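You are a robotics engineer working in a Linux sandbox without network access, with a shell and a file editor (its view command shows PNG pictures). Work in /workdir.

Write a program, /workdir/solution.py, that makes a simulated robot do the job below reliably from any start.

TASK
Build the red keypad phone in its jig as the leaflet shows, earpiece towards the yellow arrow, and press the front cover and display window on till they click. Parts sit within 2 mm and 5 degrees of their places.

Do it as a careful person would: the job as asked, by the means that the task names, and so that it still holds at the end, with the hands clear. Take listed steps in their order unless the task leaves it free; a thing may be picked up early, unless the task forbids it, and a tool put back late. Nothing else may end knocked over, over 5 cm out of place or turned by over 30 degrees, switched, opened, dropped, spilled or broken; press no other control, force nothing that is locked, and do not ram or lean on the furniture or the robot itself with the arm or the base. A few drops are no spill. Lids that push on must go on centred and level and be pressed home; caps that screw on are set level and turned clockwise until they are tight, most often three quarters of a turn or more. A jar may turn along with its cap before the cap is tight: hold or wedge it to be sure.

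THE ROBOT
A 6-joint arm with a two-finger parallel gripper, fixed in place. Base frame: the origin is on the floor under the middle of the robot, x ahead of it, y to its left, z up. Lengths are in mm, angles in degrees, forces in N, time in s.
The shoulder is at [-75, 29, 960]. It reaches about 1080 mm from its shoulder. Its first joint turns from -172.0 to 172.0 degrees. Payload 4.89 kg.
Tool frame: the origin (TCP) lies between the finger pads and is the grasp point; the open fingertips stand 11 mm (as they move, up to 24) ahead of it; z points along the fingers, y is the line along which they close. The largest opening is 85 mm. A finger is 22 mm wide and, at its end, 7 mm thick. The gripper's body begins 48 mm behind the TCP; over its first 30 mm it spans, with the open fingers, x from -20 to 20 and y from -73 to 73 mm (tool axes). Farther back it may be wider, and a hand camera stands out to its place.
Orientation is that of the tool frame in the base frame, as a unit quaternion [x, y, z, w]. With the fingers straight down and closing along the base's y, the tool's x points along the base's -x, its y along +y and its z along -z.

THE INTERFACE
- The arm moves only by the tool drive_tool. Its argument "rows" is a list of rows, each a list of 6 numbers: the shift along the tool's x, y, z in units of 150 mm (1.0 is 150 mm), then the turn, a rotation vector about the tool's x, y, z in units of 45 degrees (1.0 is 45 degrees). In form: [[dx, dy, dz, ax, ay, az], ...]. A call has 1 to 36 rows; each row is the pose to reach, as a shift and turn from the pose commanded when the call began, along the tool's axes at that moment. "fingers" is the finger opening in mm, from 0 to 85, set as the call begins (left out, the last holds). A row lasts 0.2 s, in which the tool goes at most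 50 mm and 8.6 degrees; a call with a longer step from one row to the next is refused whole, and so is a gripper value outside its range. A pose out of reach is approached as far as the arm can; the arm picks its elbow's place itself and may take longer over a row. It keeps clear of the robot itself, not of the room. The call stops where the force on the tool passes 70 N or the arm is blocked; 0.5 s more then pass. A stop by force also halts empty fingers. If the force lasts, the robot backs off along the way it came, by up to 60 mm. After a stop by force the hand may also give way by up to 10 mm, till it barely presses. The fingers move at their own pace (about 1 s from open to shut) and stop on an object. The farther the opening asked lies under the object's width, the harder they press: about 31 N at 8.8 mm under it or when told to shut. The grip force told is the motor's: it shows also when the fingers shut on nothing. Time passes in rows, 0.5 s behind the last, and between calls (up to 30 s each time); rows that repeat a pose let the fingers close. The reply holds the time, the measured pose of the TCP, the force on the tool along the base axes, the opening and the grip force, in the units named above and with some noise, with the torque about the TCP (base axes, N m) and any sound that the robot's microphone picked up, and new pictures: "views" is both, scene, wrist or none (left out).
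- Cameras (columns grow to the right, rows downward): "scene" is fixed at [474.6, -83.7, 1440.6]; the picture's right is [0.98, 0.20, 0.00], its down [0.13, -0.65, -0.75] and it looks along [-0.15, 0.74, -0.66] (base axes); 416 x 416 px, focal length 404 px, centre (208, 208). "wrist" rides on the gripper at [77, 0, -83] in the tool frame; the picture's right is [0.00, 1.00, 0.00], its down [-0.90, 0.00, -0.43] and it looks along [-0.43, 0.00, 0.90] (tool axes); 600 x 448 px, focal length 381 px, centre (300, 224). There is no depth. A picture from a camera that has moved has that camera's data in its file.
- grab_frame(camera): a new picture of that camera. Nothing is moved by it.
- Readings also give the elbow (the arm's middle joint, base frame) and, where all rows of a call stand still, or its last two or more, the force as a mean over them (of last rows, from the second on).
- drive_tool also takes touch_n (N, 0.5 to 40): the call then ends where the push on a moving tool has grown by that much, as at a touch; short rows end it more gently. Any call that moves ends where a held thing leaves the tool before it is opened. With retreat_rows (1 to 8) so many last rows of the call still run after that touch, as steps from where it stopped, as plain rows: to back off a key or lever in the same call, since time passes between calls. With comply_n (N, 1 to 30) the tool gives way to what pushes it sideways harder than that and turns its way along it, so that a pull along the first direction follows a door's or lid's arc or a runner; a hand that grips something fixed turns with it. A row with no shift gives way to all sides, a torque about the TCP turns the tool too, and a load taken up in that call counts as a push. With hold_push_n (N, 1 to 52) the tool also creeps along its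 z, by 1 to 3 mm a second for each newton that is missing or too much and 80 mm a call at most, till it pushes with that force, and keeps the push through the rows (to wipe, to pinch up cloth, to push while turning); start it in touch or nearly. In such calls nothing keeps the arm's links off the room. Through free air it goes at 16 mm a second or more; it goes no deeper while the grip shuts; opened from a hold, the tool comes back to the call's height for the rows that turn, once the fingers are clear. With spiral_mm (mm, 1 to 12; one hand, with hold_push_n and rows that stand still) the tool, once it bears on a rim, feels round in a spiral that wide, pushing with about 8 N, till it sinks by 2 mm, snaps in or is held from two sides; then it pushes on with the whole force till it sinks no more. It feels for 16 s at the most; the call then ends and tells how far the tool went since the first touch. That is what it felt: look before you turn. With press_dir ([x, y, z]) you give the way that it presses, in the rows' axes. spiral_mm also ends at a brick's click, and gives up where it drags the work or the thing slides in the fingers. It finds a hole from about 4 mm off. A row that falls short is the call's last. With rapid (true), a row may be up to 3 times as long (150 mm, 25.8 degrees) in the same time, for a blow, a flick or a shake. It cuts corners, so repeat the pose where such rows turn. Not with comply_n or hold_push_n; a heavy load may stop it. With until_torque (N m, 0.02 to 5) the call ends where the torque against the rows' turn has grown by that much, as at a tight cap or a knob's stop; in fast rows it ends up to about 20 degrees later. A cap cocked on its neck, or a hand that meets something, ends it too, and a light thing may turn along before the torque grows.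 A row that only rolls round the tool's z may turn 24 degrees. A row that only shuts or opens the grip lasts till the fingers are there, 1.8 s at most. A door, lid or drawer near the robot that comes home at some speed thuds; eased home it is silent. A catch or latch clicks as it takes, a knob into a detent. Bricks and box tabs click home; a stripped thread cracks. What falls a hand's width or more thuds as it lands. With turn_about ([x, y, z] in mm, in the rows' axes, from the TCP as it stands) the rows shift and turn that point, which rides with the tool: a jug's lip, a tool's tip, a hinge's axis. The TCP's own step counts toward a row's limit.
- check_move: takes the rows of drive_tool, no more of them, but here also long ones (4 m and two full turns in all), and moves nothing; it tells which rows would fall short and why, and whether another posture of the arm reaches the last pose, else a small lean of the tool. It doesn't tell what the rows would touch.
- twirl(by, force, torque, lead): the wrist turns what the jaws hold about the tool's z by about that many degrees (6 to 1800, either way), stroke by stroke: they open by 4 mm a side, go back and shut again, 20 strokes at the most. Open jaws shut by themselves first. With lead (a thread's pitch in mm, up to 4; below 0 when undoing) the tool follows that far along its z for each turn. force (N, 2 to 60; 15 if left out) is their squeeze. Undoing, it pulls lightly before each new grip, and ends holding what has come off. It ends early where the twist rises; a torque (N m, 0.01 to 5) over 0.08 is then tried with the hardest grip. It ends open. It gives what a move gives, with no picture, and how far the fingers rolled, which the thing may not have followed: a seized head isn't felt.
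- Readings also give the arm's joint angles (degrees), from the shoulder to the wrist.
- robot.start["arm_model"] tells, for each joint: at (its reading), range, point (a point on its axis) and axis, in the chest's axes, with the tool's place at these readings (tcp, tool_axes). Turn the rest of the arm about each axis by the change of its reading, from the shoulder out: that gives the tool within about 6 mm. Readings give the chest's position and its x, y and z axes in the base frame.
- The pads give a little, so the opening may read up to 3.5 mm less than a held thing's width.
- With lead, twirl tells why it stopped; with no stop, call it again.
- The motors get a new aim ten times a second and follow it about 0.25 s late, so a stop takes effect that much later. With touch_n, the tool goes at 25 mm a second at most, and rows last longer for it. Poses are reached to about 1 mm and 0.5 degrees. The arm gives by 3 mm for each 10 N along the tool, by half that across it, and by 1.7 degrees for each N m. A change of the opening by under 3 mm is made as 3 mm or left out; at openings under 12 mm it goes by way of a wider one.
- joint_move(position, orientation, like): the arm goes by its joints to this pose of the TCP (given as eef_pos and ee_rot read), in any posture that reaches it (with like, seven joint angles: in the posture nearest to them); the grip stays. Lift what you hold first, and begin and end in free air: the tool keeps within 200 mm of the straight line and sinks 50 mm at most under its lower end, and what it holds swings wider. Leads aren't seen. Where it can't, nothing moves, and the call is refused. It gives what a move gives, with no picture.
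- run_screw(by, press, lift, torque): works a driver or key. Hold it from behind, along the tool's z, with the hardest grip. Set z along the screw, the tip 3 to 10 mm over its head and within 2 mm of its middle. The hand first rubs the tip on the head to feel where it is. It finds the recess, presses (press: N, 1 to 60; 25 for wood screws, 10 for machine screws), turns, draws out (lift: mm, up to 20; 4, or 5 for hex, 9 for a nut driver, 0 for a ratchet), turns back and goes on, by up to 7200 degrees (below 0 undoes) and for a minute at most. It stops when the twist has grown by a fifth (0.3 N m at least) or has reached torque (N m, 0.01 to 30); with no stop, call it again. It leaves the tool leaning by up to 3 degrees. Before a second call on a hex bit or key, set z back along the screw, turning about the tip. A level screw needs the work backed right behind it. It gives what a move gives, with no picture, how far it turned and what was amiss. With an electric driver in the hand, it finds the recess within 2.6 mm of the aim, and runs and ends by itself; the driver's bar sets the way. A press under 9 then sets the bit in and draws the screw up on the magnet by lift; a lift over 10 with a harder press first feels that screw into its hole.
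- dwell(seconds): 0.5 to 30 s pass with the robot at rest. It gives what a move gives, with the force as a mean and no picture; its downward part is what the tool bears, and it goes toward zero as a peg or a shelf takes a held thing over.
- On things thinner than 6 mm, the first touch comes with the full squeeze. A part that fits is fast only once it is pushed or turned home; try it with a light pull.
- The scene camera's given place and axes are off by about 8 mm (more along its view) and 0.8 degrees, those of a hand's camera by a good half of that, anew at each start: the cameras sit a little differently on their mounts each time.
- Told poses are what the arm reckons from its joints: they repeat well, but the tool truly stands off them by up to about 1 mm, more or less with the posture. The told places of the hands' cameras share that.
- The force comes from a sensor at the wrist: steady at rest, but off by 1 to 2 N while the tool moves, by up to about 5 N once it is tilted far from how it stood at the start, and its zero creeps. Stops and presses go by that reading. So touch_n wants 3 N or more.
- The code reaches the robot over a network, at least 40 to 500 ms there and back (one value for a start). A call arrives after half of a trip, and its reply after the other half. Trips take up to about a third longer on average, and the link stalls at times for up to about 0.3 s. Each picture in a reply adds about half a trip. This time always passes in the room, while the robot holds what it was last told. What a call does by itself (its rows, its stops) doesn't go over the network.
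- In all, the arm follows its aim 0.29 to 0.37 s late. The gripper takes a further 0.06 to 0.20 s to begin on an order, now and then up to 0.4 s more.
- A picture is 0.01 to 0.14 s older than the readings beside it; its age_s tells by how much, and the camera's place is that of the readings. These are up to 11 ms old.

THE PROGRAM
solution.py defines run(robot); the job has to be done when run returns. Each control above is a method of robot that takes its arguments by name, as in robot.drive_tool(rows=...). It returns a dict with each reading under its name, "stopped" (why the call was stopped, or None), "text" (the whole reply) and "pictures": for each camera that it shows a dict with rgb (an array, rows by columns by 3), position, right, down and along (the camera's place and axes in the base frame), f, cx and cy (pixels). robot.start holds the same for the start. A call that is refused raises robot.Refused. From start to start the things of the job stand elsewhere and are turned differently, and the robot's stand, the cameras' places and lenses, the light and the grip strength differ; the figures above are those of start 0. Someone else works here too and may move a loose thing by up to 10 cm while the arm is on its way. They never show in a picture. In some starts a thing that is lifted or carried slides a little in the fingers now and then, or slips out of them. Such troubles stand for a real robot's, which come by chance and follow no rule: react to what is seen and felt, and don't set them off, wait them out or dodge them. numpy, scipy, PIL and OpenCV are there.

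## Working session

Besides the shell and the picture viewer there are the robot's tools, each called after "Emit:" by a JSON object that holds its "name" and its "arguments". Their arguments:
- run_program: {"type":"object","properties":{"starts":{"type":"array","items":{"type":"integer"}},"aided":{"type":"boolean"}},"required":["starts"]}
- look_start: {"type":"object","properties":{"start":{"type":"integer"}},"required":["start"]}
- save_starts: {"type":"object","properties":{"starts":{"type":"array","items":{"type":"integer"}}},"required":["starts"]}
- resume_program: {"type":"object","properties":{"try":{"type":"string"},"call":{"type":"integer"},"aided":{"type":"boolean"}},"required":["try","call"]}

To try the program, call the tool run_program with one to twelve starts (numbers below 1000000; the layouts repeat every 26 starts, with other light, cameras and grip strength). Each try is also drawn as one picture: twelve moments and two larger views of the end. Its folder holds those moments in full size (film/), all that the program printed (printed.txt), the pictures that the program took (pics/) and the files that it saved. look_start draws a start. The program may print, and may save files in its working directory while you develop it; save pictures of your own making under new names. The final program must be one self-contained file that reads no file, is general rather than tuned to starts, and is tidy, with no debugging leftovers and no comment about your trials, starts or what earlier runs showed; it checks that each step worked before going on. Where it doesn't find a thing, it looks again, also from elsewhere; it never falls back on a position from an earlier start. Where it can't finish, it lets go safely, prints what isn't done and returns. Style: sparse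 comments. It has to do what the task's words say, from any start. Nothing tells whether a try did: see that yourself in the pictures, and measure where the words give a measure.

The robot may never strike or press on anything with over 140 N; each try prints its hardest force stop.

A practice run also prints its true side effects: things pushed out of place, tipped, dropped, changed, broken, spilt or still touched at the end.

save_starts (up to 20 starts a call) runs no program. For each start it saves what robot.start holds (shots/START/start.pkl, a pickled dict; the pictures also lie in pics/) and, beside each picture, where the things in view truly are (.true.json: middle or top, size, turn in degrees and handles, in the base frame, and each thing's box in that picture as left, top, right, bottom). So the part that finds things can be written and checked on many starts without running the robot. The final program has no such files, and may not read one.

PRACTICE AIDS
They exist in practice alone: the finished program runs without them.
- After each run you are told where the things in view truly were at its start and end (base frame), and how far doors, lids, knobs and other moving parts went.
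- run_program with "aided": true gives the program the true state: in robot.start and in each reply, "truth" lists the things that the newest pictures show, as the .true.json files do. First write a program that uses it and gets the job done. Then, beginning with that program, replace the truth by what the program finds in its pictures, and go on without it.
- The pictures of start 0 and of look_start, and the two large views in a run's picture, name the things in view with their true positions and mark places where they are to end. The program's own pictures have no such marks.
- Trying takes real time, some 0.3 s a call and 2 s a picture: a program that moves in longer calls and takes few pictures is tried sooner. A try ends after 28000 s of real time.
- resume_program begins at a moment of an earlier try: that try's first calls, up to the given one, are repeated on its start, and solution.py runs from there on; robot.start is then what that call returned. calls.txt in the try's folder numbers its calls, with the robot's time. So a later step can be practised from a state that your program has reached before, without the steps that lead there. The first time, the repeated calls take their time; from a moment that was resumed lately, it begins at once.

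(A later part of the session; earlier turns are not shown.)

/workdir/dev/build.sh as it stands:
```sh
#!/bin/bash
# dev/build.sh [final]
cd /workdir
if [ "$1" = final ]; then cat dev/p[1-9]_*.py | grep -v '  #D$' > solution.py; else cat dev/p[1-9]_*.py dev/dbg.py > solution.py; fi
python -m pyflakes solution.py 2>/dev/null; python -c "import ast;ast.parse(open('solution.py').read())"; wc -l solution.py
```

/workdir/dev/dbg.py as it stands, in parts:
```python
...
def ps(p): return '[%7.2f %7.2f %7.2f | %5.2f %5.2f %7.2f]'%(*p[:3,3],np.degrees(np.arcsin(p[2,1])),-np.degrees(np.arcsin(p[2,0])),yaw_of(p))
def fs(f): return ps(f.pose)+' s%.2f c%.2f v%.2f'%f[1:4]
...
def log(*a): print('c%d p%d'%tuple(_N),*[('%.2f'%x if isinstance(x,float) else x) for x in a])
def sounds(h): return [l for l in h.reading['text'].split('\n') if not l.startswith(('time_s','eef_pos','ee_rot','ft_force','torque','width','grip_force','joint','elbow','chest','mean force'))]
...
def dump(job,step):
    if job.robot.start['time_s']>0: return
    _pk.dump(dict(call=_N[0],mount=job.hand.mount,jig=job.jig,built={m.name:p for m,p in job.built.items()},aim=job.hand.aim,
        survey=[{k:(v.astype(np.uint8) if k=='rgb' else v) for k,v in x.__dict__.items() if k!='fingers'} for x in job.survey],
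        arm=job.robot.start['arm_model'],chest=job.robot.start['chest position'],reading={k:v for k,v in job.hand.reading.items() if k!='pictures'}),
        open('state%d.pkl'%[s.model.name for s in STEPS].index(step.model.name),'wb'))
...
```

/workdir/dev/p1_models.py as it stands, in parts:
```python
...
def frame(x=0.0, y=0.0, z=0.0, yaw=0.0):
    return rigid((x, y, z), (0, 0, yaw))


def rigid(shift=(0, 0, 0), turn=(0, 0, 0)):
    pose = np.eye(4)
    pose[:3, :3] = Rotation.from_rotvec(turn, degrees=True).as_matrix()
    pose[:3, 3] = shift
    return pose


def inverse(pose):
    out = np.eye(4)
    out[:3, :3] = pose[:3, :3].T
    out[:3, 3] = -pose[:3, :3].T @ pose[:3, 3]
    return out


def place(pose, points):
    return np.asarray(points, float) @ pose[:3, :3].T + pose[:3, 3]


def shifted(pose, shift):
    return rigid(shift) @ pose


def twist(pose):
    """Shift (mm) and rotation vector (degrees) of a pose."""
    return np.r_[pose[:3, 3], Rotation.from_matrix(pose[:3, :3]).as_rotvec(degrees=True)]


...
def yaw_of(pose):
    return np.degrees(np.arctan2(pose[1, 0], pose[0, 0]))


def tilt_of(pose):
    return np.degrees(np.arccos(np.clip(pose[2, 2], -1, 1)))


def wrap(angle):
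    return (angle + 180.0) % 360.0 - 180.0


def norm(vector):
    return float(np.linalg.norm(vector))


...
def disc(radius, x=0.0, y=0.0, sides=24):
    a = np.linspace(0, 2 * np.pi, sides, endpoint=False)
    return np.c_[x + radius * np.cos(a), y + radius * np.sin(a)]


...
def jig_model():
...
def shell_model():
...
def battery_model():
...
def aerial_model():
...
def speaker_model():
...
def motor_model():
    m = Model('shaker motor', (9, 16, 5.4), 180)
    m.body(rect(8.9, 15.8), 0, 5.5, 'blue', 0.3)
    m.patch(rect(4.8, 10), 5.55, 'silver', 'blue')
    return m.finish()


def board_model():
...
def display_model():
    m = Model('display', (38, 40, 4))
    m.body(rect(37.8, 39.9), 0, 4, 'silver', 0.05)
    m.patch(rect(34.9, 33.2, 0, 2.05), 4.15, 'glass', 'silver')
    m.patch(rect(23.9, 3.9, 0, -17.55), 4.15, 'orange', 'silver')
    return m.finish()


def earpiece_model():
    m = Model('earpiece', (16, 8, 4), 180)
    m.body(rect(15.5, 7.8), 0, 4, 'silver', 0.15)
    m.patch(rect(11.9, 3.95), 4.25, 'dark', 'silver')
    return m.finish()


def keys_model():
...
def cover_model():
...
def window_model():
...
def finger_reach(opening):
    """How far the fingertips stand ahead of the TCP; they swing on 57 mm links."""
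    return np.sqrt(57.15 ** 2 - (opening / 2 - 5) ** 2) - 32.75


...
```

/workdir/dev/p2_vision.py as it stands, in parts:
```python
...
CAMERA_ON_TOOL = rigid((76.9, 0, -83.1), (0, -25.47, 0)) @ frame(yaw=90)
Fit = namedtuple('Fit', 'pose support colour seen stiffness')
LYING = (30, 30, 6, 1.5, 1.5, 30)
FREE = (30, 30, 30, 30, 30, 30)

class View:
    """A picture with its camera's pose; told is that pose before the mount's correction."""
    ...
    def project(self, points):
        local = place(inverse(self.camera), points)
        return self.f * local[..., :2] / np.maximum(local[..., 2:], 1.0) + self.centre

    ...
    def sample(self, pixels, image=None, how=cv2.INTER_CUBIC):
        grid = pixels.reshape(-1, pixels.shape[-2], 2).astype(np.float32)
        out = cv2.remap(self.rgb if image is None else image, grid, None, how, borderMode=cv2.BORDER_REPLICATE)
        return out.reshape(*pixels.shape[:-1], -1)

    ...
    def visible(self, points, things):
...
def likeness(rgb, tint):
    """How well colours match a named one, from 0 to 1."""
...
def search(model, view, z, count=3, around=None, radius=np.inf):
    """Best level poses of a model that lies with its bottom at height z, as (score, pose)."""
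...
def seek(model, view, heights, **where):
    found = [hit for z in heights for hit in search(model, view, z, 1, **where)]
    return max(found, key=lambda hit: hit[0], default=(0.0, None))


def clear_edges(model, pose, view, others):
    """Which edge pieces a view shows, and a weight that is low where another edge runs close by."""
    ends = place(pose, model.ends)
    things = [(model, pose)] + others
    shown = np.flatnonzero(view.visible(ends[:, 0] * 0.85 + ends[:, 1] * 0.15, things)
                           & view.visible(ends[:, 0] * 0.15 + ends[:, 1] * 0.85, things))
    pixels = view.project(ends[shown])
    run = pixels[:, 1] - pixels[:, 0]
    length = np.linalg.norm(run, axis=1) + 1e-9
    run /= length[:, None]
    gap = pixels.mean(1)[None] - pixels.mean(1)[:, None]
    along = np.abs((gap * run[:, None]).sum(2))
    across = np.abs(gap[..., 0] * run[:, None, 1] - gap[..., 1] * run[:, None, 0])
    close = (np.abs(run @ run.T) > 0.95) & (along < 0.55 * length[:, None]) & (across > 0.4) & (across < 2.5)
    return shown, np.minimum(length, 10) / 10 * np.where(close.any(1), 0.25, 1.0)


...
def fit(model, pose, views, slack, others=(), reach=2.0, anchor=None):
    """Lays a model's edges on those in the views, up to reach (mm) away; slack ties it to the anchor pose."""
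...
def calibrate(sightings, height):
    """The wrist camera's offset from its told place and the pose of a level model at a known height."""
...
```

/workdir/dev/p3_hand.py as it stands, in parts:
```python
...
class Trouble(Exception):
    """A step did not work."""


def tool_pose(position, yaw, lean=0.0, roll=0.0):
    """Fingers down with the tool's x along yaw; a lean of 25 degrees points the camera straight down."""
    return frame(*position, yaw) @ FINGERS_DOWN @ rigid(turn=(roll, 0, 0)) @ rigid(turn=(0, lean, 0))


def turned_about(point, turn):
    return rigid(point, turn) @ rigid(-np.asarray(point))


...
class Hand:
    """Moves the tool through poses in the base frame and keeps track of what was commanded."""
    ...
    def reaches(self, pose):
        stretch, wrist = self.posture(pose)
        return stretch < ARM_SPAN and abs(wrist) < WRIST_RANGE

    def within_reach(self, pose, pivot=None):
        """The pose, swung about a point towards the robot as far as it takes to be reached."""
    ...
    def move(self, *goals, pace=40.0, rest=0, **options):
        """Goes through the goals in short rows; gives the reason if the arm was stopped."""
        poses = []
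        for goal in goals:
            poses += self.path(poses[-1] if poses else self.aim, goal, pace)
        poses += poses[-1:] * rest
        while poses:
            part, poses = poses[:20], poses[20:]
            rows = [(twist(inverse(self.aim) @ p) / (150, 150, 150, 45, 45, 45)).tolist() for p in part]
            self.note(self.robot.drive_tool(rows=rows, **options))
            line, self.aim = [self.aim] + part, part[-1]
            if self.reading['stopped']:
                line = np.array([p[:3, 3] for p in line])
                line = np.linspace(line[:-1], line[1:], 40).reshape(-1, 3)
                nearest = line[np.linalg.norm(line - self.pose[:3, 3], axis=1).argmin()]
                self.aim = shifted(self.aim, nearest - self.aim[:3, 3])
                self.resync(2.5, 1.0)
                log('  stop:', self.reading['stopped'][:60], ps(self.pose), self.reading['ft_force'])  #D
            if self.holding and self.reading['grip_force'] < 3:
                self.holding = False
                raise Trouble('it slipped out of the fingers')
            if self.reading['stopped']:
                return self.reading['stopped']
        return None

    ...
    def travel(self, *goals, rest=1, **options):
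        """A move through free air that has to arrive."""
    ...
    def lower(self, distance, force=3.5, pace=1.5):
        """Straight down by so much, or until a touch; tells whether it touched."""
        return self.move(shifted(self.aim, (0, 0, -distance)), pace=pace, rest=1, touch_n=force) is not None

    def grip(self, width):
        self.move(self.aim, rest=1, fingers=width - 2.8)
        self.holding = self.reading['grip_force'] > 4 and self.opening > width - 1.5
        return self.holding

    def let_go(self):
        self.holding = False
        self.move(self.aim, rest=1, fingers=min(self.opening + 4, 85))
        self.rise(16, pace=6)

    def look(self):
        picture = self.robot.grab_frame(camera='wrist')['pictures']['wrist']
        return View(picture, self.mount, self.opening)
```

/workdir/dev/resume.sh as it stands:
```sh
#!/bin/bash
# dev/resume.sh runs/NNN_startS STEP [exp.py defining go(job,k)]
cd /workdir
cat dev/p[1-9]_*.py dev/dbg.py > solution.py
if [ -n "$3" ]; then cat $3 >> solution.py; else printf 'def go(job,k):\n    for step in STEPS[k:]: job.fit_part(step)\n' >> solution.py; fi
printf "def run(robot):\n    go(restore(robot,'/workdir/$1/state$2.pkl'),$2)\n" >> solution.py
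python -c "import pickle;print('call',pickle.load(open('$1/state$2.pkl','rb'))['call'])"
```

```bash
cd /workdir && cat > dev/p4_job.py <<'E'
# --------------------------------------------------------------------- job

JIG, SHELL, BOARD, COVER, WINDOW = jig_model(), shell_model(), board_model(), cover_model(), window_model()
TABLE, TRAY, STAND = -12.0, -7.0, 0.0

# onto, seat: the thing that takes the part, and where on it.  turn, aside, tip: the tool's yaw on the
# part, its offset, and the fingertips' height over the part's bottom.  span: the width gripped.
# hover, release: the part's height over its seat when it is lined up, and the lowest that it is taken to.
# touch: the opening and the height at which the fingertips may bear on it.
Step = namedtuple('Step', 'model onto seat turn aside tip span hover release touch')
STEPS = [
    Step(SHELL, JIG, (0, 0, 0), -90, (0, 0), 2.8, 54, 7, -1.5, (0, 2)),
    Step(battery_model(), SHELL, (0, -14, 2), 0, (0, 0), 2.1, 52, 5, -1.5, (0, 5.4)),
    Step(aerial_model(), SHELL, (5, -51, 2), 0, (0, 0), 2.4, 11, 6, 0, (0, 5.4)),
    Step(speaker_model(), SHELL, (-9, 29, 2), 180, (1, 0), 2.4, 20, 5.5, 3.3, (0, 5.4)),
    Step(motor_model(), SHELL, (14, 29, 2), 180, (-2.5, 0), 2.3, 16, 6, -1.5, (0, 5.4)),
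    Step(BOARD, SHELL, (0, 0, 8), -90, (0, 0), -1.5, 48, 7, -1.5, (0, 4.2)),
    Step(display_model(), BOARD, (0, 23.5, 1.5), -90, (0, 0), 0.7, 38, 5, -1.5, (0, 4.4)),
    Step(earpiece_model(), BOARD, (2.1, 52.4, 1.5), -90, (0, 3.8), 0.9, 16, 5.5, -1.5, (0, 4.1)),
    Step(keys_model(), BOARD, (0, -23.5, 1.5), -90, (0, 0), 3.2, 38.8, 5, -1.5, None),
    Step(COVER, SHELL, (0, 0, 8), -90, (0, 0), 3.5, 54, 8, -1.5, (42, 8.7)),
    Step(WINDOW, COVER, (0, 23.5, 7), -90, (0, 0), 0.1, 40, 4.5, -1.5, (26, 3)),
]
Grasp = namedtuple('Grasp', 'tool span final')


def middle(model, pose):
    return place(pose, (0, 0, model.size[2] / 2))


def level(pose, z=None):
    return frame(*pose[:2, 3], pose[2, 3] if z is None else z, yaw_of(pose))


def nearest_alike(model, pose, yaw):
    """Of the poses in which a symmetric part looks the same, the one nearest to a yaw."""
    turn = wrap(yaw - yaw_of(pose))
    return pose @ frame(yaw=round(turn / model.period) * model.period if model.period else turn)


def tool_on_part(turn, aside, tip, span, lean=0.0):
    """The tool's pose on a part; a leaning finger grips with its lowest corner."""
    corner = np.sign(lean) * 11
    pad = np.sign(lean) * np.clip(abs(lean) - 4, 0, 8)
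    tool = tool_pose((*aside, 0), turn, lean) @ rigid((-pad, 0, -finger_reach(span)))
    low = min(place(tool, (x, 0, finger_reach(span)))[2] for x in (corner, -corner))
    return shifted(tool, (0, 0, tip - low))


def quality(seen):
    return seen.support * min(seen.colour, 0.75) * min(1.0, seen.seen / 0.5)


class Job:
    def __init__(self, robot):
        self.robot = robot
        self.hand = Hand(robot)
        self.jig = None
        self.built = {}
        self.survey = []
        self.held = np.eye(4)
        self.last = None

    # ---- looking

    def aim_at(self, point, yaw, distance, lean=0.0, roll=0.0, aside=0.0):
        tool = tool_pose((0, 0, 0), yaw, lean, roll)
        tool = shifted(tool, point - place(tool @ CAMERA_ON_TOOL, (aside, 0, distance)))
        return self.hand.within_reach(tool, point)

    def go(self, goal, **options):
        """Travels to a pose, over everything that lies on the table."""
        start = self.hand.aim
        goals = [goal]
        if self.jig is not None and norm(goal[:2, 3] - start[:2, 3]) > 25:
            top = self.jig[2, 3] + 58
            goals = [self.hand.within_reach(shifted(p, (0, 0, top - p[2, 3])))
                     for p in (start, goal) if p[2, 3] < top - 1] + goals
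        self.hand.travel(*goals, **options)

    def look_at(self, *where, **how):
        self.go(self.aim_at(*where, **how), fingers=85)
        return self.hand.look()

    def facing(self, point):
        """The tool's yaw that puts the camera on the robot's side of a point."""
        x, y = (self.hand.base - point)[:2]
        return np.degrees(np.arctan2(y, x))

    def look_down(self, point, distance=300, turn=0):
        return self.look_at(point, self.facing(point) + turn, distance)

    def jig_guesses(self):
        picture = self.robot.start['pictures']['scene']
        for _ in range(2):
            found = [hit for z in (680, 760, 840) for hit in search(JIG, View(picture), z, 2)]
            log('scene', [round(s, 2) for s, _ in found])  #D
            yield from distinct(found, 120)[:3]
            picture = self.robot.grab_frame(camera='scene')['pictures']['scene']

    def find_jig(self):
        for guess in self.jig_guesses():
            view = self.look_down(guess[:3, 3], 330)
            _, pose = seek(JIG, view, guess[2, 3] + np.arange(-48, 49, 12), around=guess[:3, 3], radius=90)
            seen = fit(JIG, guess if pose is None else pose, [view], FREE, reach=5)
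            ways = [seen.pose, seen.pose @ frame(yaw=180)]
            yellow = [likeness(view.sample(view.project(place(p, (0, 76, 1.5)))[None, None]), 'yellow').item()
                      for p in ways]
            log('jig', fs(seen), 'arrow', yellow)  #D
            if seen.support > 0.45 and seen.colour > 0.45 and max(yellow) > 2 * min(yellow):
                self.jig = level(ways[int(np.argmax(yellow))])
                return self.measure_jig(view)
        raise Trouble('the jig was not found')

    def measure_jig(self, far):
        """Feels the jig's height and looks at it from all sides, which also tells how the camera sits."""
        hand, centre = self.hand, self.jig[:3, 3]
        yaw = self.facing(centre)
        views = [far, self.look_at(centre, yaw, 170)]
        self.jig = level(fit(JIG, self.jig, views[1:], FREE, reach=9).pose)
        centre = self.jig[:3, 3]
        self.go(tool_pose(centre + (0, 0, finger_reach(20) + 14), yaw_of(self.jig) - 90), fingers=20, rest=3)
        if not hand.lower(28):
            raise Trouble('the jig is not where it was seen')
        height = hand.pose[2, 3] - finger_reach(hand.opening)
        hand.rise(30)
        for turn, lean, roll in ((-80, 0, 0), (-80, 22, 0), (0, 10, -20), (0, -18, 0), (0, 10, 20),
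                                 (80, 22, 0), (80, 0, 0)):
            views.append(self.look_at(centre, yaw + turn, 185, lean, roll))
        sightings = [(view, fit(JIG, self.jig, [view], FREE, reach=9)) for view in views]
        log('   ', [round(f.support, 2) for _, f in sightings])  #D
        sightings = [s for s in sightings if s[1].support > 0.45]
        if len(sightings) < 4:
            raise Trouble('the jig could not be measured')
        hand.mount, self.jig, error = calibrate(sightings, height)
        log('mount', twist(hand.mount), ps(self.jig), error, 'touch', height)  #D

    def things(self, but=None):
        return [(JIG, self.jig)] + [(m, p) for m, p in self.built.items() if m is not but]

    def on_jig(self, pose, margin=0):
        return (np.abs(place(inverse(self.jig), pose[:3, 3])[:2]) < JIG.size[:2] / 2 + margin).all()

    def registered(self, view, others):
        """The view, moved so that the jig shows just where it is known to be."""
        seen = fit(JIG, self.jig, [view], (1.5, 1.5, 0.3, 0.05, 0.05, 0.2), self.things()[1:] + others, 1.5)
        if seen.support < 0.55: log('    reg', twist(inverse(self.jig) @ seen.pose), '%.2f' % seen.support)  #D
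        if seen.support > 0.35:
            view.camera, view.tool = (self.jig @ inverse(seen.pose) @ p for p in (view.camera, view.tool))
        return view

    def follow(self, base, views, others):
        """Keeps up with a part that has shifted within its play."""
        if base in self.built:
            seen = fit(base, self.built[base], views, (0.5, 0.5, 0.05, 0.02, 0.02, 0.4), self.things(base) + others, 1)
            log('    base', twist(inverse(self.built[base]) @ seen.pose), 's%.2f c%.2f' % seen[1:3])  #D
            if seen.support > 0.4:
                self.built[base] = seen.pose

    # ---- finding a part

    def look_round(self, places, turn=0):
        return [self.look_down(place(self.jig, (x, y, TRAY)), turn=turn) for x, y in places]

    def hits(self, model, views, heights, **where):
        found = [hit for view in views for z in heights for hit in search(model, view, self.jig[2, 3] + z, 3, **where)]
        found = [(score, pose) for score, pose in found if score > 0.2 and place(inverse(self.jig), pose[:3, 3])[1] < 115
                 and (self.last is not None or not self.on_jig(pose))]
        found.sort(key=lambda hit: -hit[0])  #D
        log('  hits', [(round(s, 2), place(inverse(self.jig), p[:3, 3]).round().tolist()) for s, p in found[:5]])  #D
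        return distinct(found, 20)

    def guesses(self, model):
        """Places to look for a part: where it was, then near there, then all over the table."""
        usual = ((-240, -60), (0, -150), (230, -60))
        self.survey = self.survey or self.look_round(usual)
        known = [self.last]
        if self.last is None:
            known = self.hits(model, self.survey, (TABLE, TRAY) if model in (SHELL, COVER) else (STAND,))[:1]
        for pose in known:
            yield pose
            near = dict(around=pose[:3, 3], radius=140)
            yield from self.hits(model, [self.look_down(pose[:3, 3], 280)], (TABLE, STAND), **near)[:3]
        self.survey = self.look_round(usual)
        yield from self.hits(model, self.survey, (TABLE, STAND))[:4]
        wider = ((330, -20), (250, -190), (80, -250), (0, 0), (-130, -250), (-320, -190), (-330, -20))
        yield from self.hits(model, self.look_round(wider, 25), (TABLE, STAND))[:5]

    def best_fit(self, model, guess, views, others):
        def laid(pose):
            return fit(model, pose, views, (30, 30, 4, 6, 6, 30), others, 3 + model.size.max() / 30)
        heights = self.jig[2, 3] + np.array((TABLE, TRAY, STAND) + ((5, 10, 16) if others else ()))
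        fits = [laid(guess)]
        for z in sorted(heights, key=lambda z: abs(z - guess[2, 3])):
            fits += [laid(pose) for _, pose in search(model, views[0], z, 1, guess[:3, 3], 30)]
            if max(map(quality, fits)) > 0.36:
                break
        best = max(fits, key=quality)
        fits = [laid(best.pose), laid(best.pose @ frame(yaw=model.period / 2))]
        log('    twin', '%.2f %.2f %.2f' % tuple(map(quality, [best] + fits)))  #D
        return max(fits + [best], key=quality)

    def inspect(self, step, guess):
        """The part's pose from two close views of a place, or None if it is not there."""
        model, others = step.model, []
        guess = nearest_alike(model, guess, yaw_of(self.jig))
        near = self.on_jig(guess, 15)
        yaw = yaw_of(self.jig) - 90 if near else yaw_of(guess) + step.turn
        if abs(wrap(yaw - self.facing(guess[:3, 3]))) > 100:
            yaw += 180
        views = [self.look_at(middle(model, guess), yaw, 160 + 0.3 * model.size.max(), aside=a) for a in (-42, 42)]
        if near:
            views = [self.registered(view, [(model, guess)]) for view in views]
            self.follow(step.onto, views, [(model, guess)])
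            others = self.things()
        best = self.best_fit(model, guess, views, others)
        log('  inspect', fs(best), 'q%.2f' % quality(best), place(inverse(self.jig), best.pose[:3, 3]))  #D
        if best.support < 0.4 or best.colour < 0.4 or quality(best) < 0.25:
            return None
        pose = best.pose
        z = min(self.jig[2, 3] + np.array([TABLE, TRAY, STAND]), key=lambda z: abs(z - pose[2, 3]))
        if not near and abs(z - pose[2, 3]) < 1.2 and np.radians(tilt_of(pose)) * model.size[:2].min() < 1.2:
            pose = fit(model, level(pose, 0.6 * z + 0.4 * pose[2, 3]), views, (3, 3, 0.02, 0.05, 0.05, 3), reach=1).pose
        return nearest_alike(model, pose, yaw_of(self.jig))

    def locate(self, step):
        for guess in self.guesses(step.model):
            pose = self.inspect(step, guess)
            if pose is not None:
                self.last = pose
                return pose
        return None

    # ---- taking

    def can_take(self, pose, grasp):
        return all(self.hand.reaches(shifted(pose @ grasp.tool, (0, 0, z))) for z in (0, 25))

    def obstruction(self, pose, grasp):
        """How far the jig and what is built stand up into the fingers' way."""
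        tips = [(x, s * (grasp.span / 2 + y), finger_reach(grasp.span))
                for x in np.linspace(-11, 11, 12) for s in (-1, 1) for y in (0.5, 2, 3.5, 5, 6.5, 8, 9.5)]
        depth = 0.0
        for model, where in self.things():
            points = place(inverse(where) @ pose @ grasp.tool, tips)
            for normals, limits, _ in model.blocks:
                under = (points @ normals[:-2].T < limits[:-2]).all(1)
                depth = max(depth, (limits[-2] - points[under, 2]).max(initial=0))
        return depth

    def final_grasps(self, step):
        backs = (0, 12, 24) if step.model.size[1] > 100 else (0,)
        return [Grasp(tool_on_part(step.turn, np.add(step.aside, (0, -back)), step.tip - 0.1 * abs(lean), step.span, lean),
                      step.span, True) for lean in (0, -2, 2, -4, 4) for back in backs]

    def grasps(self, step, pose):
        """One grasp within reach for each way of taking a part, the best first."""
        size, ways = step.model.size, [self.final_grasps(step)]
        for across, along in ((step.turn, 0), (step.turn + 90, 0), (step.turn, -0.3), (step.turn, 0.3)):
            span = step.span if across == step.turn else size[int(across % 180 == 0)]
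            aside = along * size[:2] * np.abs(frame(yaw=across)[:2, 0])
            if span < 60:
                ways.append([Grasp(tool_on_part(turn, aside, min(step.tip, 1.0), span, lean), span, False)
                             for lean in sorted(range(-36, 37, 2), key=abs) for turn in (across, across + 180)])
        found = [next((grasp for grasp in way if self.can_take(pose, grasp)), None) for way in ways]
        return sorted(filter(None, found), key=lambda grasp: self.obstruction(pose, grasp) // 1.5)

    def take(self, model, pose, grasp, play):
        """Grips and lifts a part, with so much play between the open fingers and it."""
        hand, others = self.hand, self.things() if self.on_jig(pose, 15) else []
        self.go(shifted(pose @ grasp.tool, (0, 0, 14)), fingers=grasp.span + play, rest=2)
        seen = fit(model, pose, [hand.look()], (3, 3, 0.05, 0.2, 0.2, 2), others, 2.5)
        log('  before', twist(inverse(pose) @ seen.pose), 's%.2f c%.2f v%.2f' % seen[1:4])  #D
        if seen.support < 0.35 or seen.colour < 0.2:
            raise Trouble('it is no longer where it was seen')
        pose = seen.pose
        goal = pose @ grasp.tool
        hand.travel(shifted(goal, (0, 0, 8)), rest=0)
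        touched = hand.lower(hand.pose[2, 3] - goal[2, 3], pace=2.5)
        for _ in range(0 if touched else 4):
            high = hand.pose[2, 3] - goal[2, 3]
            if -0.85 < high < 0.3:
                break
            hand.move(shifted(hand.aim, (0, 0, -0.6 * np.sign(high))), rest=1)
        log('  at', touched, 'high', hand.pose[2, 3] - goal[2, 3])  #D
        if hand.pose[2, 3] - goal[2, 3] > 2:
            raise Trouble('something is in the way of the fingers')
        self.held = inverse(hand.pose) @ pose
        if not hand.grip(grasp.span):
            log('  missed', hand.opening, hand.reading['grip_force'])  #D
            raise Trouble('the fingers missed it')
        view = hand.look()
        seen = fit(model, pose, [view], (1, 2, 0.05, 0.3, 0.3, 2), others, 2)
        log('  gripped', hand.opening, hand.reading['grip_force'], twist(inverse(view.tool) @ seen.pose @ grasp.tool), 's%.2f c%.2f v%.2f' % seen[1:4])  #D
        self.held = inverse(view.tool) @ seen.pose
        hand.rise(8, pace=4, rest=0)

    def carry(self, goal):
        """Brings the held part to a pose, over everything that lies on the table."""
        hand = self.hand
        top = max(self.jig[2, 3] + 20, goal[2, 3])
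        way = [hand.within_reach(shifted(p, (0, 0, max(0, top - p[2, 3]))) @ inverse(self.held), p[:3, 3])
               for p in (hand.aim @ self.held, goal)]
        hand.travel(*way, goal @ inverse(self.held), pace=30)

    def free_spot(self, step, grasp):
        """A bare place on the table before the jig, from which the part can be taken as it has to be held."""
        view = self.look_down(place(self.jig, (0, -180, TABLE)))
        smooth = cv2.GaussianBlur(view.rgb, (0, 0), 1.5)
        grid = np.dstack(np.meshgrid(np.linspace(-1, 1, 25), np.linspace(-1, 1, 25), [0])).reshape(-1, 3)
        table = np.median(view.sample(view.project(place(self.jig, grid * 60 + (0, -190, TABLE)))[None], smooth)[0], 0)

        def clutter(spot):
            points = place(spot, grid * (step.model.size / 2 + 22))
            colours = view.sample(view.project(points)[None], smooth)[0]
            off = np.log((colours.clip(0) + 10) / (table + 10))
            odd = (np.ptp(off, axis=1) > 0.2) | (np.abs(off.mean(1)) > 0.45) | ~view.visible(points, [])
            return odd.mean() + norm(spot[:3, 3] - self.jig[:3, 3]) / 1e4

        final = self.final_grasps(step)[0]
        spots = [self.jig @ frame(x, y, TABLE, yaw) for yaw in (0, 45, -45, 90, -90)
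                 for y in (-140, -165, -190, -215, -240) for x in (0, -25, 25, -50, 50)]
        spots = [spot for spot in spots if self.can_take(spot, grasp) and self.can_take(spot, final)]
        if not spots:
            raise Trouble('there is no place to set it down')
        spot = min(spots, key=clutter)
        log('  spot', twist(inverse(self.jig) @ spot), clutter(spot))  #D
        return spot

    def set_down(self, spot):
        self.carry(shifted(spot, (0, 0, 12)))
        self.hand.lower(16)
        self.last = level(self.hand.pose @ self.held)
        self.hand.let_go()

    # ---- putting in

    def seat_of(self, step):
        base = self.jig if step.onto is JIG else self.built[step.onto]
        return base @ frame(*step.seat)

    def in_hand(self, step, gripped):
        """Where the held part is, as seen beside the jig."""
        model, view = step.model, self.hand.look()
        view = self.registered(view, [(model, view.tool @ self.held)])
        seen = fit(model, view.tool @ self.held, [view], (1.5, 1.5, 0.1, 0.4, 0.5, 2), self.things(), 2, view.tool @ gripped)
        if seen.support < 0.5:
            slid = fit(model, seen.pose, [view], (6, 6, 1, 6, 6, 6), self.things(), 6)
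            log('  slid?', twist(inverse(view.tool @ gripped) @ slid.pose), 's%.2f vs %.2f' % (slid.support, seen.support))  #D
            if slid.support > seen.support + 0.08:
                seen, gripped = slid, inverse(view.tool) @ slid.pose
        self.held = inverse(view.tool) @ seen.pose
        pose = nearest_alike(model, seen.pose, yaw_of(self.seat_of(step))) if not model.period else seen.pose
        log('  held', twist(inverse(gripped) @ self.held), 's%.2f c%.2f v%.2f' % seen[1:4], 'off', twist(inverse(self.seat_of(step)) @ pose))  #D
        return seen.pose, gripped

    def line_up(self, step, goal, gripped):
        """The arm moves in steps of about a millimetre, so a small part is swung the last bit of the way."""
        hand = self.hand
        size = step.model.size.max()
        for attempt in range(6):
            pose, gripped = self.in_hand(step, gripped)
            error = twist(inverse(pose) @ goal)
            miss = np.hypot(norm(error[:2]), np.radians(error[5]) * size / 4)
            if miss < (0.25 if size < 60 else 0.4) + 0.06 * attempt and abs(error[2]) < 1.5:
                break
            if size < 60 and norm(error[:2]) < 0.8 and tilt_of(pose) < 1.2 and abs(error[2]) < 1.5:
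                x, y = np.degrees((goal - pose)[:2, 3] / (hand.aim[2, 3] - pose[2, 3]))
                hand.move(turned_about(hand.aim[:3, 3], (y, -x, error[5])) @ hand.aim, rest=1)
            else:
                share = 1.0 if norm(error[:3]) > 1.5 else 0.7
                hand.move(pose @ rigid(share * error[:3], share * error[3:]) @ inverse(pose) @ hand.aim, pace=5, rest=1)
        return gripped

    def put_in(self, step):
        hand, seat, gripped = self.hand, self.seat_of(step), self.held
        self.carry(shifted(seat, (0, 0, step.hover + 7)))
        for again in (True, True, False):
            gripped = self.line_up(step, shifted(seat, (0, 0, step.hover)), gripped)
            touched = hand.lower((hand.pose @ self.held)[2, 3] - seat[2, 3] - step.release, 7 if step.span > 53 else 3.5, 1)
            log('  down', touched, twist(inverse(seat) @ hand.pose @ self.held), hand.reading['ft_force'])  #D
            pose, gripped = self.in_hand(step, gripped)
            off = twist(inverse(seat) @ pose)
            if not again or off[2] < 1.5 or np.abs(off[:2]).max() < 0.65:
                break
            hand.rise(step.hover - off[2], pace=3)
        self.last = level(pose, seat[2, 3])
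        hand.let_go()

    def feel(self, step, pose):
        """Sets the fingertips on a part; tells how far above its seated height it is."""
        opening, height = step.touch
        top = level(pose, self.seat_of(step)[2, 3]) @ tool_on_part(step.turn, step.aside, height, opening)
        self.go(shifted(top, (0, 0, 10)), fingers=opening, rest=3)
        self.hand.lower(13, pace=1)
        log('  FEEL', self.hand.pose[2, 3] - top[2, 3])  #D
        return self.hand.pose[2, 3] - top[2, 3]

    def nudge(self, step, pose, rise):
        """Slides a part that rides on the rim of its pocket over it, under a light push."""
        hand = self.hand
        start = shifted(hand.aim, (0, 0, -np.clip(rise, 0, 1.6)))
        goal = level(self.seat_of(step), 0) @ inverse(level(pose, 0)) @ start
        ring = [shifted(goal, (x, y, 0)) for x, y in disc(1.5, sides=8)]
        hand.move(start, goal, *ring, ring[0], goal, pace=1, rest=1)
        log('  nudged', hand.pose[2, 3] - start[2, 3], hand.reading['ft_force'])  #D

    def press(self, step, rise):
        """Pushes on till the catch is heard; tells whether the part went home."""
        hand, start = self.hand, self.hand.pose
        heard = False
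        for _ in range(18):
            stopped = hand.move(shifted(hand.aim, (0, 0, -2)), pace=1, rest=2)
            log('  press', rise + hand.pose[2, 3] - start[2, 3], hand.reading['ft_force'], sounds(hand))  #D
            if heard or stopped or hand.reading['ft_force'][2] > 42:
                break
            heard = any(sound in hand.reading['text'] for sound in ('snap', 'click'))
        hand.move(start, pace=5)
        return heard

    def settled(self, step, pose):
        """For a part at its seat: checks that it is home, and helps it if it is not."""
        model, hand = step.model, self.hand
        off = twist(inverse(self.seat_of(step)) @ pose)
        log('  CHECK', off)  #D
        centred = np.abs(off[:2]).max() < 1.3 and abs(off[5]) < min(4, 200 / model.size.max())
        if step.touch is None:
            return centred and off[2] < 1.1 and tilt_of(pose) < 2.4
        rise = self.feel(step, pose)
        if model in (COVER, WINDOW):
            home = centred and -1.2 < rise < 2.4 and self.press(step, rise)
        else:
            home = centred and -1.5 < rise < 0.8
        if not home:
            self.nudge(step, pose, rise)
        hand.rise(14, pace=7)
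        return home

    def fit_part(self, step):
        """Brings one part home, from wherever it lies or comes to lie."""
        log('==', step.model.name); dump(self, step)  #D
        self.last, failures, nudges = None, 0, 0
        for _ in range(14):
            try:
                pose = self.locate(step)
                if pose is None:
                    break
                off = twist(inverse(self.seat_of(step)) @ pose)
                if norm(off[:2]) < 4.5 and abs(off[5]) < 15 and nudges < 3:
                    if self.settled(step, pose):
                        self.built[step.model] = level(pose, self.seat_of(step)[2, 3])
                        return
                    nudges += 1
                    if step.touch:
                        continue
                grasps = self.grasps(step, pose)
                if not grasps:
                    raise Trouble('it is out of reach')
                grasp = grasps[failures // 2 % len(grasps)]
                spot = None if grasp.final else self.free_spot(step, grasp)
                nudges, failures = 0, failures + 1
                self.take(step.model, pose, grasp, 6 if self.on_jig(pose, 15) or failures % 2 == 0 else 11)
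                failures = 0
                self.put_in(step) if grasp.final else self.set_down(spot)
            except Trouble as trouble:
                print('%s: %s' % (step.model.name, trouble))
                log('  TROUBLE', ps(self.hand.pose))  #D
                self.back_off(isinstance(trouble, Slip))
        raise Trouble('the %s could not be fitted' % step.model.name)

    def back_off(self, slipped=False):
        """Sets down whatever is held, and takes the hand up."""
        hand = self.hand
        if hand.holding or slipped:
            self.last = level(hand.pose @ self.held, self.jig[2, 3])
        if hand.holding:
            hand.holding = False
            hand.lower(80, pace=3)
        hand.let_go()


def run(robot):
    job = Job(robot)
    try:
        job.find_jig()
        for step in STEPS:
            job.fit_part(step)
        print('The phone is built.')
    except (Trouble, robot.Refused) as trouble:
        print('Stopped: %s. Not fitted: %s.' % (trouble, ', '.join(s.model.name for s in STEPS if s.model not in job.built)))
    try:
        if job.hand.holding:
            job.back_off()
        job.hand.rise(110)
    except (Trouble, robot.Refused) as trouble:
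        print('The hand could not be taken clear: %s.' % trouble)
E
python - <<'E'
s=open('/workdir/dev/p3_hand.py').read()
s=s.replace('''    """A step did not work."""
''','''    """A step did not work."""


class Slip(Trouble):
    """The held part has left the fingers."""
''')
s=s.replace("""            if self.holding and self.reading['grip_force'] < 3:
                self.holding = False
                raise Trouble('it slipped out of the fingers')""","""            if self.holding and (self.reading['grip_force'] < 3 or 'left the tool' in (self.reading['stopped'] or '')):
                self.holding = False
                raise Slip('it slipped out of the fingers')""")
s=s.replace("""                log('  stop:', self.reading['stopped'][:60], ps(self.pose), self.reading['ft_force'])  #D
""","""                if 'changed by' not in self.reading['stopped']: log('  stop:', self.reading['stopped'][:90], ps(self.pose), self.reading['ft_force'])  #D
""")
open('/workdir/dev/p3_hand.py','w').write(s)
s=open('/workdir/dev/p2_vision.py').read()
s=s.replace('''def clear_edges(''','''def distinct(hits, apart):
    """The poses of the hits, best first, without those close to a better one."""
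    poses = []
    for _, pose in sorted(hits, key=lambda hit: -hit[0]):
        if all(norm(pose[:2, 3] - other[:2, 3]) > apart for other in poses):
            poses.append(pose)
    return poses


def clear_edges(''')
s=s.replace("LYING = (30, 30, 6, 1.5, 1.5, 30)\n","")
open('/workdir/dev/p2_vision.py','w').write(s)
E
dev/build.sh; dev/resume.sh runs/012_start0 9
```

```text
1258 solution.py
call 295
```

```bash
cd /workdir && python - <<'E'
import json,glob
for s in (0,1,2,3,5,8,13,20):
    f=glob.glob(f'shots/{s}/**/*scene*.true.json',recursive=True)[0]
    t=json.load(open(f))
    if s==0: print(json.dumps(t)[:1500])
    th=t if isinstance(t,list) else t.get('things',t)
    print(s,[(x['name'].split()[-1],x.get('turn')) for x in th])
E
```

```text
{"time_s": 0.0, "things": [{"name": "red back shell", "centre": [310.0, 631.0, 751.0], "size": [54.0, 126.0, 13.0], "yaw": 174.0, "tilt": 0, "foot_top_z": [745.0, 758.0], "box": [180, 207, 214, 245]}, {"name": "small white battery", "centre": [214.0, 782.0, 755.0], "size": [36.0, 52.0, 6.0], "yaw": -42.0, "tilt": 0, "foot_top_z": [752.0, 757.0], "box": [164, 176, 186, 190]}, {"name": "round loudspeaker", "centre": [634.0, 424.0, 755.0], "size": [20.0, 20.0, 6.0], "yaw": -47.0, "tilt": 0, "foot_top_z": [752.0, 757.0], "box": [326, 307, 337, 317]}, {"name": "orange aerial block", "centre": [164.0, 727.0, 755.0], "size": [26.0, 11.0, 6.0], "yaw": -42.0, "tilt": 0, "foot_top_z": [752.0, 757.0], "box": [149, 189, 157, 196]}, {"name": "blue shaker motor", "centre": [598.0, 390.0, 755.0], "size": [9.0, 16.0, 6.0], "yaw": -47.0, "tilt": 0, "foot_top_z": [752.0, 757.0], "box": [309, 319, 318, 327]}, {"name": "long green circuit board", "centre": [241.0, 703.0, 754.0], "size": [48.0, 119.0, 4.0], "yaw": -42.0, "tilt": 0, "foot_top_z":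 [752.0, 756.0], "box": [155, 190, 200, 215]}, {"name": "small display", "centre": [559.0, 447.0, 754.0], "size": [38.0, 40.0, 4.0], "yaw": -47.0, "tilt": 0, "foot_top_z": [752.0, 756.0], "box": [281, 287, 307, 309]}, {"name": "silver earpiece", "centre": [140.0, 701.0, 754.0], "size": [16.0, 8.0, 4.0], "yaw": -42.0, "tilt": 0, "foot_top_z": [752.0, 756.0]}, {"name": "rubber key mat", "centre": [619.0, 503.0, 756.0], "size": [42.0, 44.0, 8.0], "yaw": -47.0
0 [('shell', None), ('battery', None), ('loudspeaker', None), ('block', None), ('motor', None), ('board', None), ('display', None), ('earpiece', None), ('mat', None), ('cover', None), ('window', None), ('board', None)]
1 [('shell', None), ('battery', None), ('loudspeaker', None), ('block', None), ('motor', None), ('board', None), ('display', None), ('earpiece', None), ('mat', None), ('cover', None), ('window', None), ('board', None)]
2 [('shell', None), ('battery', None), ('loudspeaker', None), ('block', None), ('motor', None), ('board', None), ('display', None), ('mat', None), ('cover', None), ('window', None), ('board', None)]
3 [('shell', None), ('battery', None), ('loudspeaker', None), ('block', None), ('motor', None), ('board', None), ('display', None), ('earpiece', None), ('mat', None), ('cover', None), ('window', None), ('tube', None), ('board', None)]
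5 [('shell', None), ('battery', None), ('loudspeaker', None), ('block', None), ('motor', None), ('board', None), ('display', None), ('mat', None), ('cover', None), ('window', None)]
8 [('shell', None), ('battery', None), ('loudspeaker', None), ('motor', None), ('board', None), ('display', None), ('mat', None), ('cover', None), ('window', None)]
13 [('shell', None), ('battery', None), ('loudspeaker', None), ('block', None), ('motor', None), ('board', None), ('display', None), ('earpiece', None), ('mat', None), ('cover', None), ('window', None), ('board', None)]
20 [('shell', None), ('battery', None), ('loudspeaker', None), ('block', None), ('motor', None), ('board', None), ('display', None), ('mat', None), ('cover', None), ('window', None)]
```

Emit:
{"name": "resume_program", "arguments": {"try": "012_start0", "call": 295}}

```text
start 0: the program ran to its end; ended at 722 s after 76 calls; force stops 0; side effects: none; picture: runs/013_start0/film.png
truly, at the start (base frame, mm): red back shell middle [310.0, 631.0, 751.0], turned 174.0 degrees; small white battery middle [214.0, 782.0, 755.0], turned -42.0 degrees; round loudspeaker middle [634.0, 424.0, 755.0], turned -47.0 degrees; orange aerial block middle [164.0, 727.0, 755.0], turned -42.0 degrees; blue shaker motor middle [598.0, 390.0, 755.0], turned -47.0 degrees; long green circuit board middle [241.0, 703.0, 754.0], turned -42.0 degrees; small display middle [559.0, 447.0, 754.0], turned -47.0 degrees; silver earpiece middle [140.0, 701.0, 754.0], turned -42.0 degrees; rubber key mat middle [619.0, 503.0, 756.0], turned -47.0 degrees; red front cover middle [534.0, 532.0, 749.0], turned -47.0 degrees; display window middle [681.0, 462.0, 754.0], turned -47.0 degrees; left phone parts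 board middle [247.0, 699.0, 746.0], turned -42.0 degrees
truly, at the end (base frame, mm): red back shell middle [467.0, 665.0, 758.0], turned -45.0 degrees; long green circuit board middle [466.0, 665.0, 762.0], turned -45.0 degrees; small display middle [483.0, 682.0, 764.0], turned -46.0 degrees; rubber key mat middle [450.0, 648.0, 766.0], turned -45.0 degrees; red front cover middle [467.0, 665.0, 764.0], turned -45.0 degrees; display window middle [483.0, 682.0, 769.0], turned -45.0 degrees; keypad phone leaflet middle [622.0, 815.0, 873.0], turned -49.0 degrees; right phone parts board middle [587.0, 482.0, 746.0], turned -47.0 degrees; left phone parts board middle [247.0, 699.0, 746.0], turned -42.0 degrees
 0.06]
c25 p9   FEEL 1.05
c26 p9   press 0.85 [0.1, -0.1, 4.2] []
c27 p9   press 0.55 [-0.3, -0.6, 7.7] []
c28 p9   press 0.85 [-0.5, -1.2, 11.7] []
c29 p9   press 0.65 [0.7, 0.1, 15.1] []
c30 p9    SOUND ['heard: snap']
c30 p9   press -0.15 [0.0, -1.8, 17.3] ['heard: snap']
c31 p9   press -0.25 [-0.1, -2.3, 19.1] []
c32 p9   stop: stopped in row 4: the held thing left the tool; the commanded pose is now the measured one [ 466.90  665.10  790.40 | -0.15  0.06 -135.23] [0.4, 0.1, 0.0]
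c33 p9 == display window
c33 p9   hits [(0.73, [295.0, 9.0, 0.0]), (0.43, [222.0, -5.0, 0.0]), (0.36, [141.0, -69.0, 0.0]), (0.31, [217.0, -94.0, 0.0]), (0.27, [140.0, -70.0, 0.0])]
c37 p11     twin 0.36 0.36 0.26
c37 p11   inspect [ 681.12  461.88  751.11 |  0.01  0.55  -47.04] s0.57 c0.64 v1.00 q0.36 [295.29   9.66   0.52]
c39 p12   before [ 0.38 -0.01  0.02  0.11  0.06  0.03] s0.56 c0.98 v1.00
c41 p12   at False high -0.59
c43 p13   gripped 40.00 17.00 [ 0.8  -0.   -0.55  0.07  0.11  0.21] s0.67 c0.96 v0.85
c46 p14   held [-0.    0.04 -0.08 -0.02 -0.05 -0.02] s0.65 c0.85 v0.86 off [-0.11  0.75 10.42  0.11 -0.17 -0.  ]
c48 p15   held [-0.03  0.02 -0.07 -0.01  0.09  0.16] s0.61 c0.85 v0.85 off [ 0.1  -0.78  4.72 -0.29  0.26  0.2 ]
c50 p16   held [-0.04 -0.01 -0.06 -0.07  0.01  0.03] s0.58 c0.87 v0.85 off [ 0.19 -0.33  4.78  1.52  0.12 -0.43]
c52 p17   held [-0.02  0.03 -0.07 -0.    0.01  0.06] s0.60 c0.87 v0.85 off [-0.09  0.8   4.67  0.88 -0.04  0.1 ]
c54 p18   held [-0.02  0.02 -0.06 -0.04  0.04  0.08] s0.63 c0.88 v0.85 off [-0.12  0.74  4.74  0.44  0.29  0.12]
c56 p19   held [-0.01  0.01 -0.07 -0.07  0.14  0.17] s0.65 c0.83 v0.85 off [ 0.13 -0.92  4.85 -1.8  -0.06  0.22]
c58 p19   down True [-0.65  0.45  2.55 -0.35  0.27 -0.29] [0.3, 0.3, 1.0]
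c59 p20   held [-0.    0.02 -0.07  0.01  0.17  0.21] s0.65 c0.86 v0.85 off [-0.25  0.3   2.39 -0.31  0.25 -0.24]
c65 p22     base [-0.12  0.04  0.03 -0.01  0.   -0.07] s0.64 c0.73
c65 p22     twin 0.29 0.29 0.21
c65 p22   inspect [ 482.79  681.92  767.71 | -0.19  0.07  -45.46] s0.66 c0.44 v1.00 q0.29 [-0.61 23.98 16.83]
c65 p22   CHECK [-0.17  0.11  1.84 -0.18  0.07 -0.3 ]
c67 p22   FEEL 1.90
c68 p22   press 1.60 [-0.1, -0.4, 4.2] []
c69 p22   press 1.30 [-0.7, -0.9, 7.8] []
c70 p22   press 1.10 [-1.4, -2.1, 12.0] []
c71 p22   press 0.70 [-0.2, -1.4, 13.5] []
c72 p22   press 0.40 [-2.6, -3.1, 17.6] []
c73 p22    SOUND ['heard: snap']
c73 p22   press -0.30 [-3.3, -3.8, 19.7] ['heard: snap']
c74 p22   press -0.40 [-4.1, -4.6, 23.7] []
```

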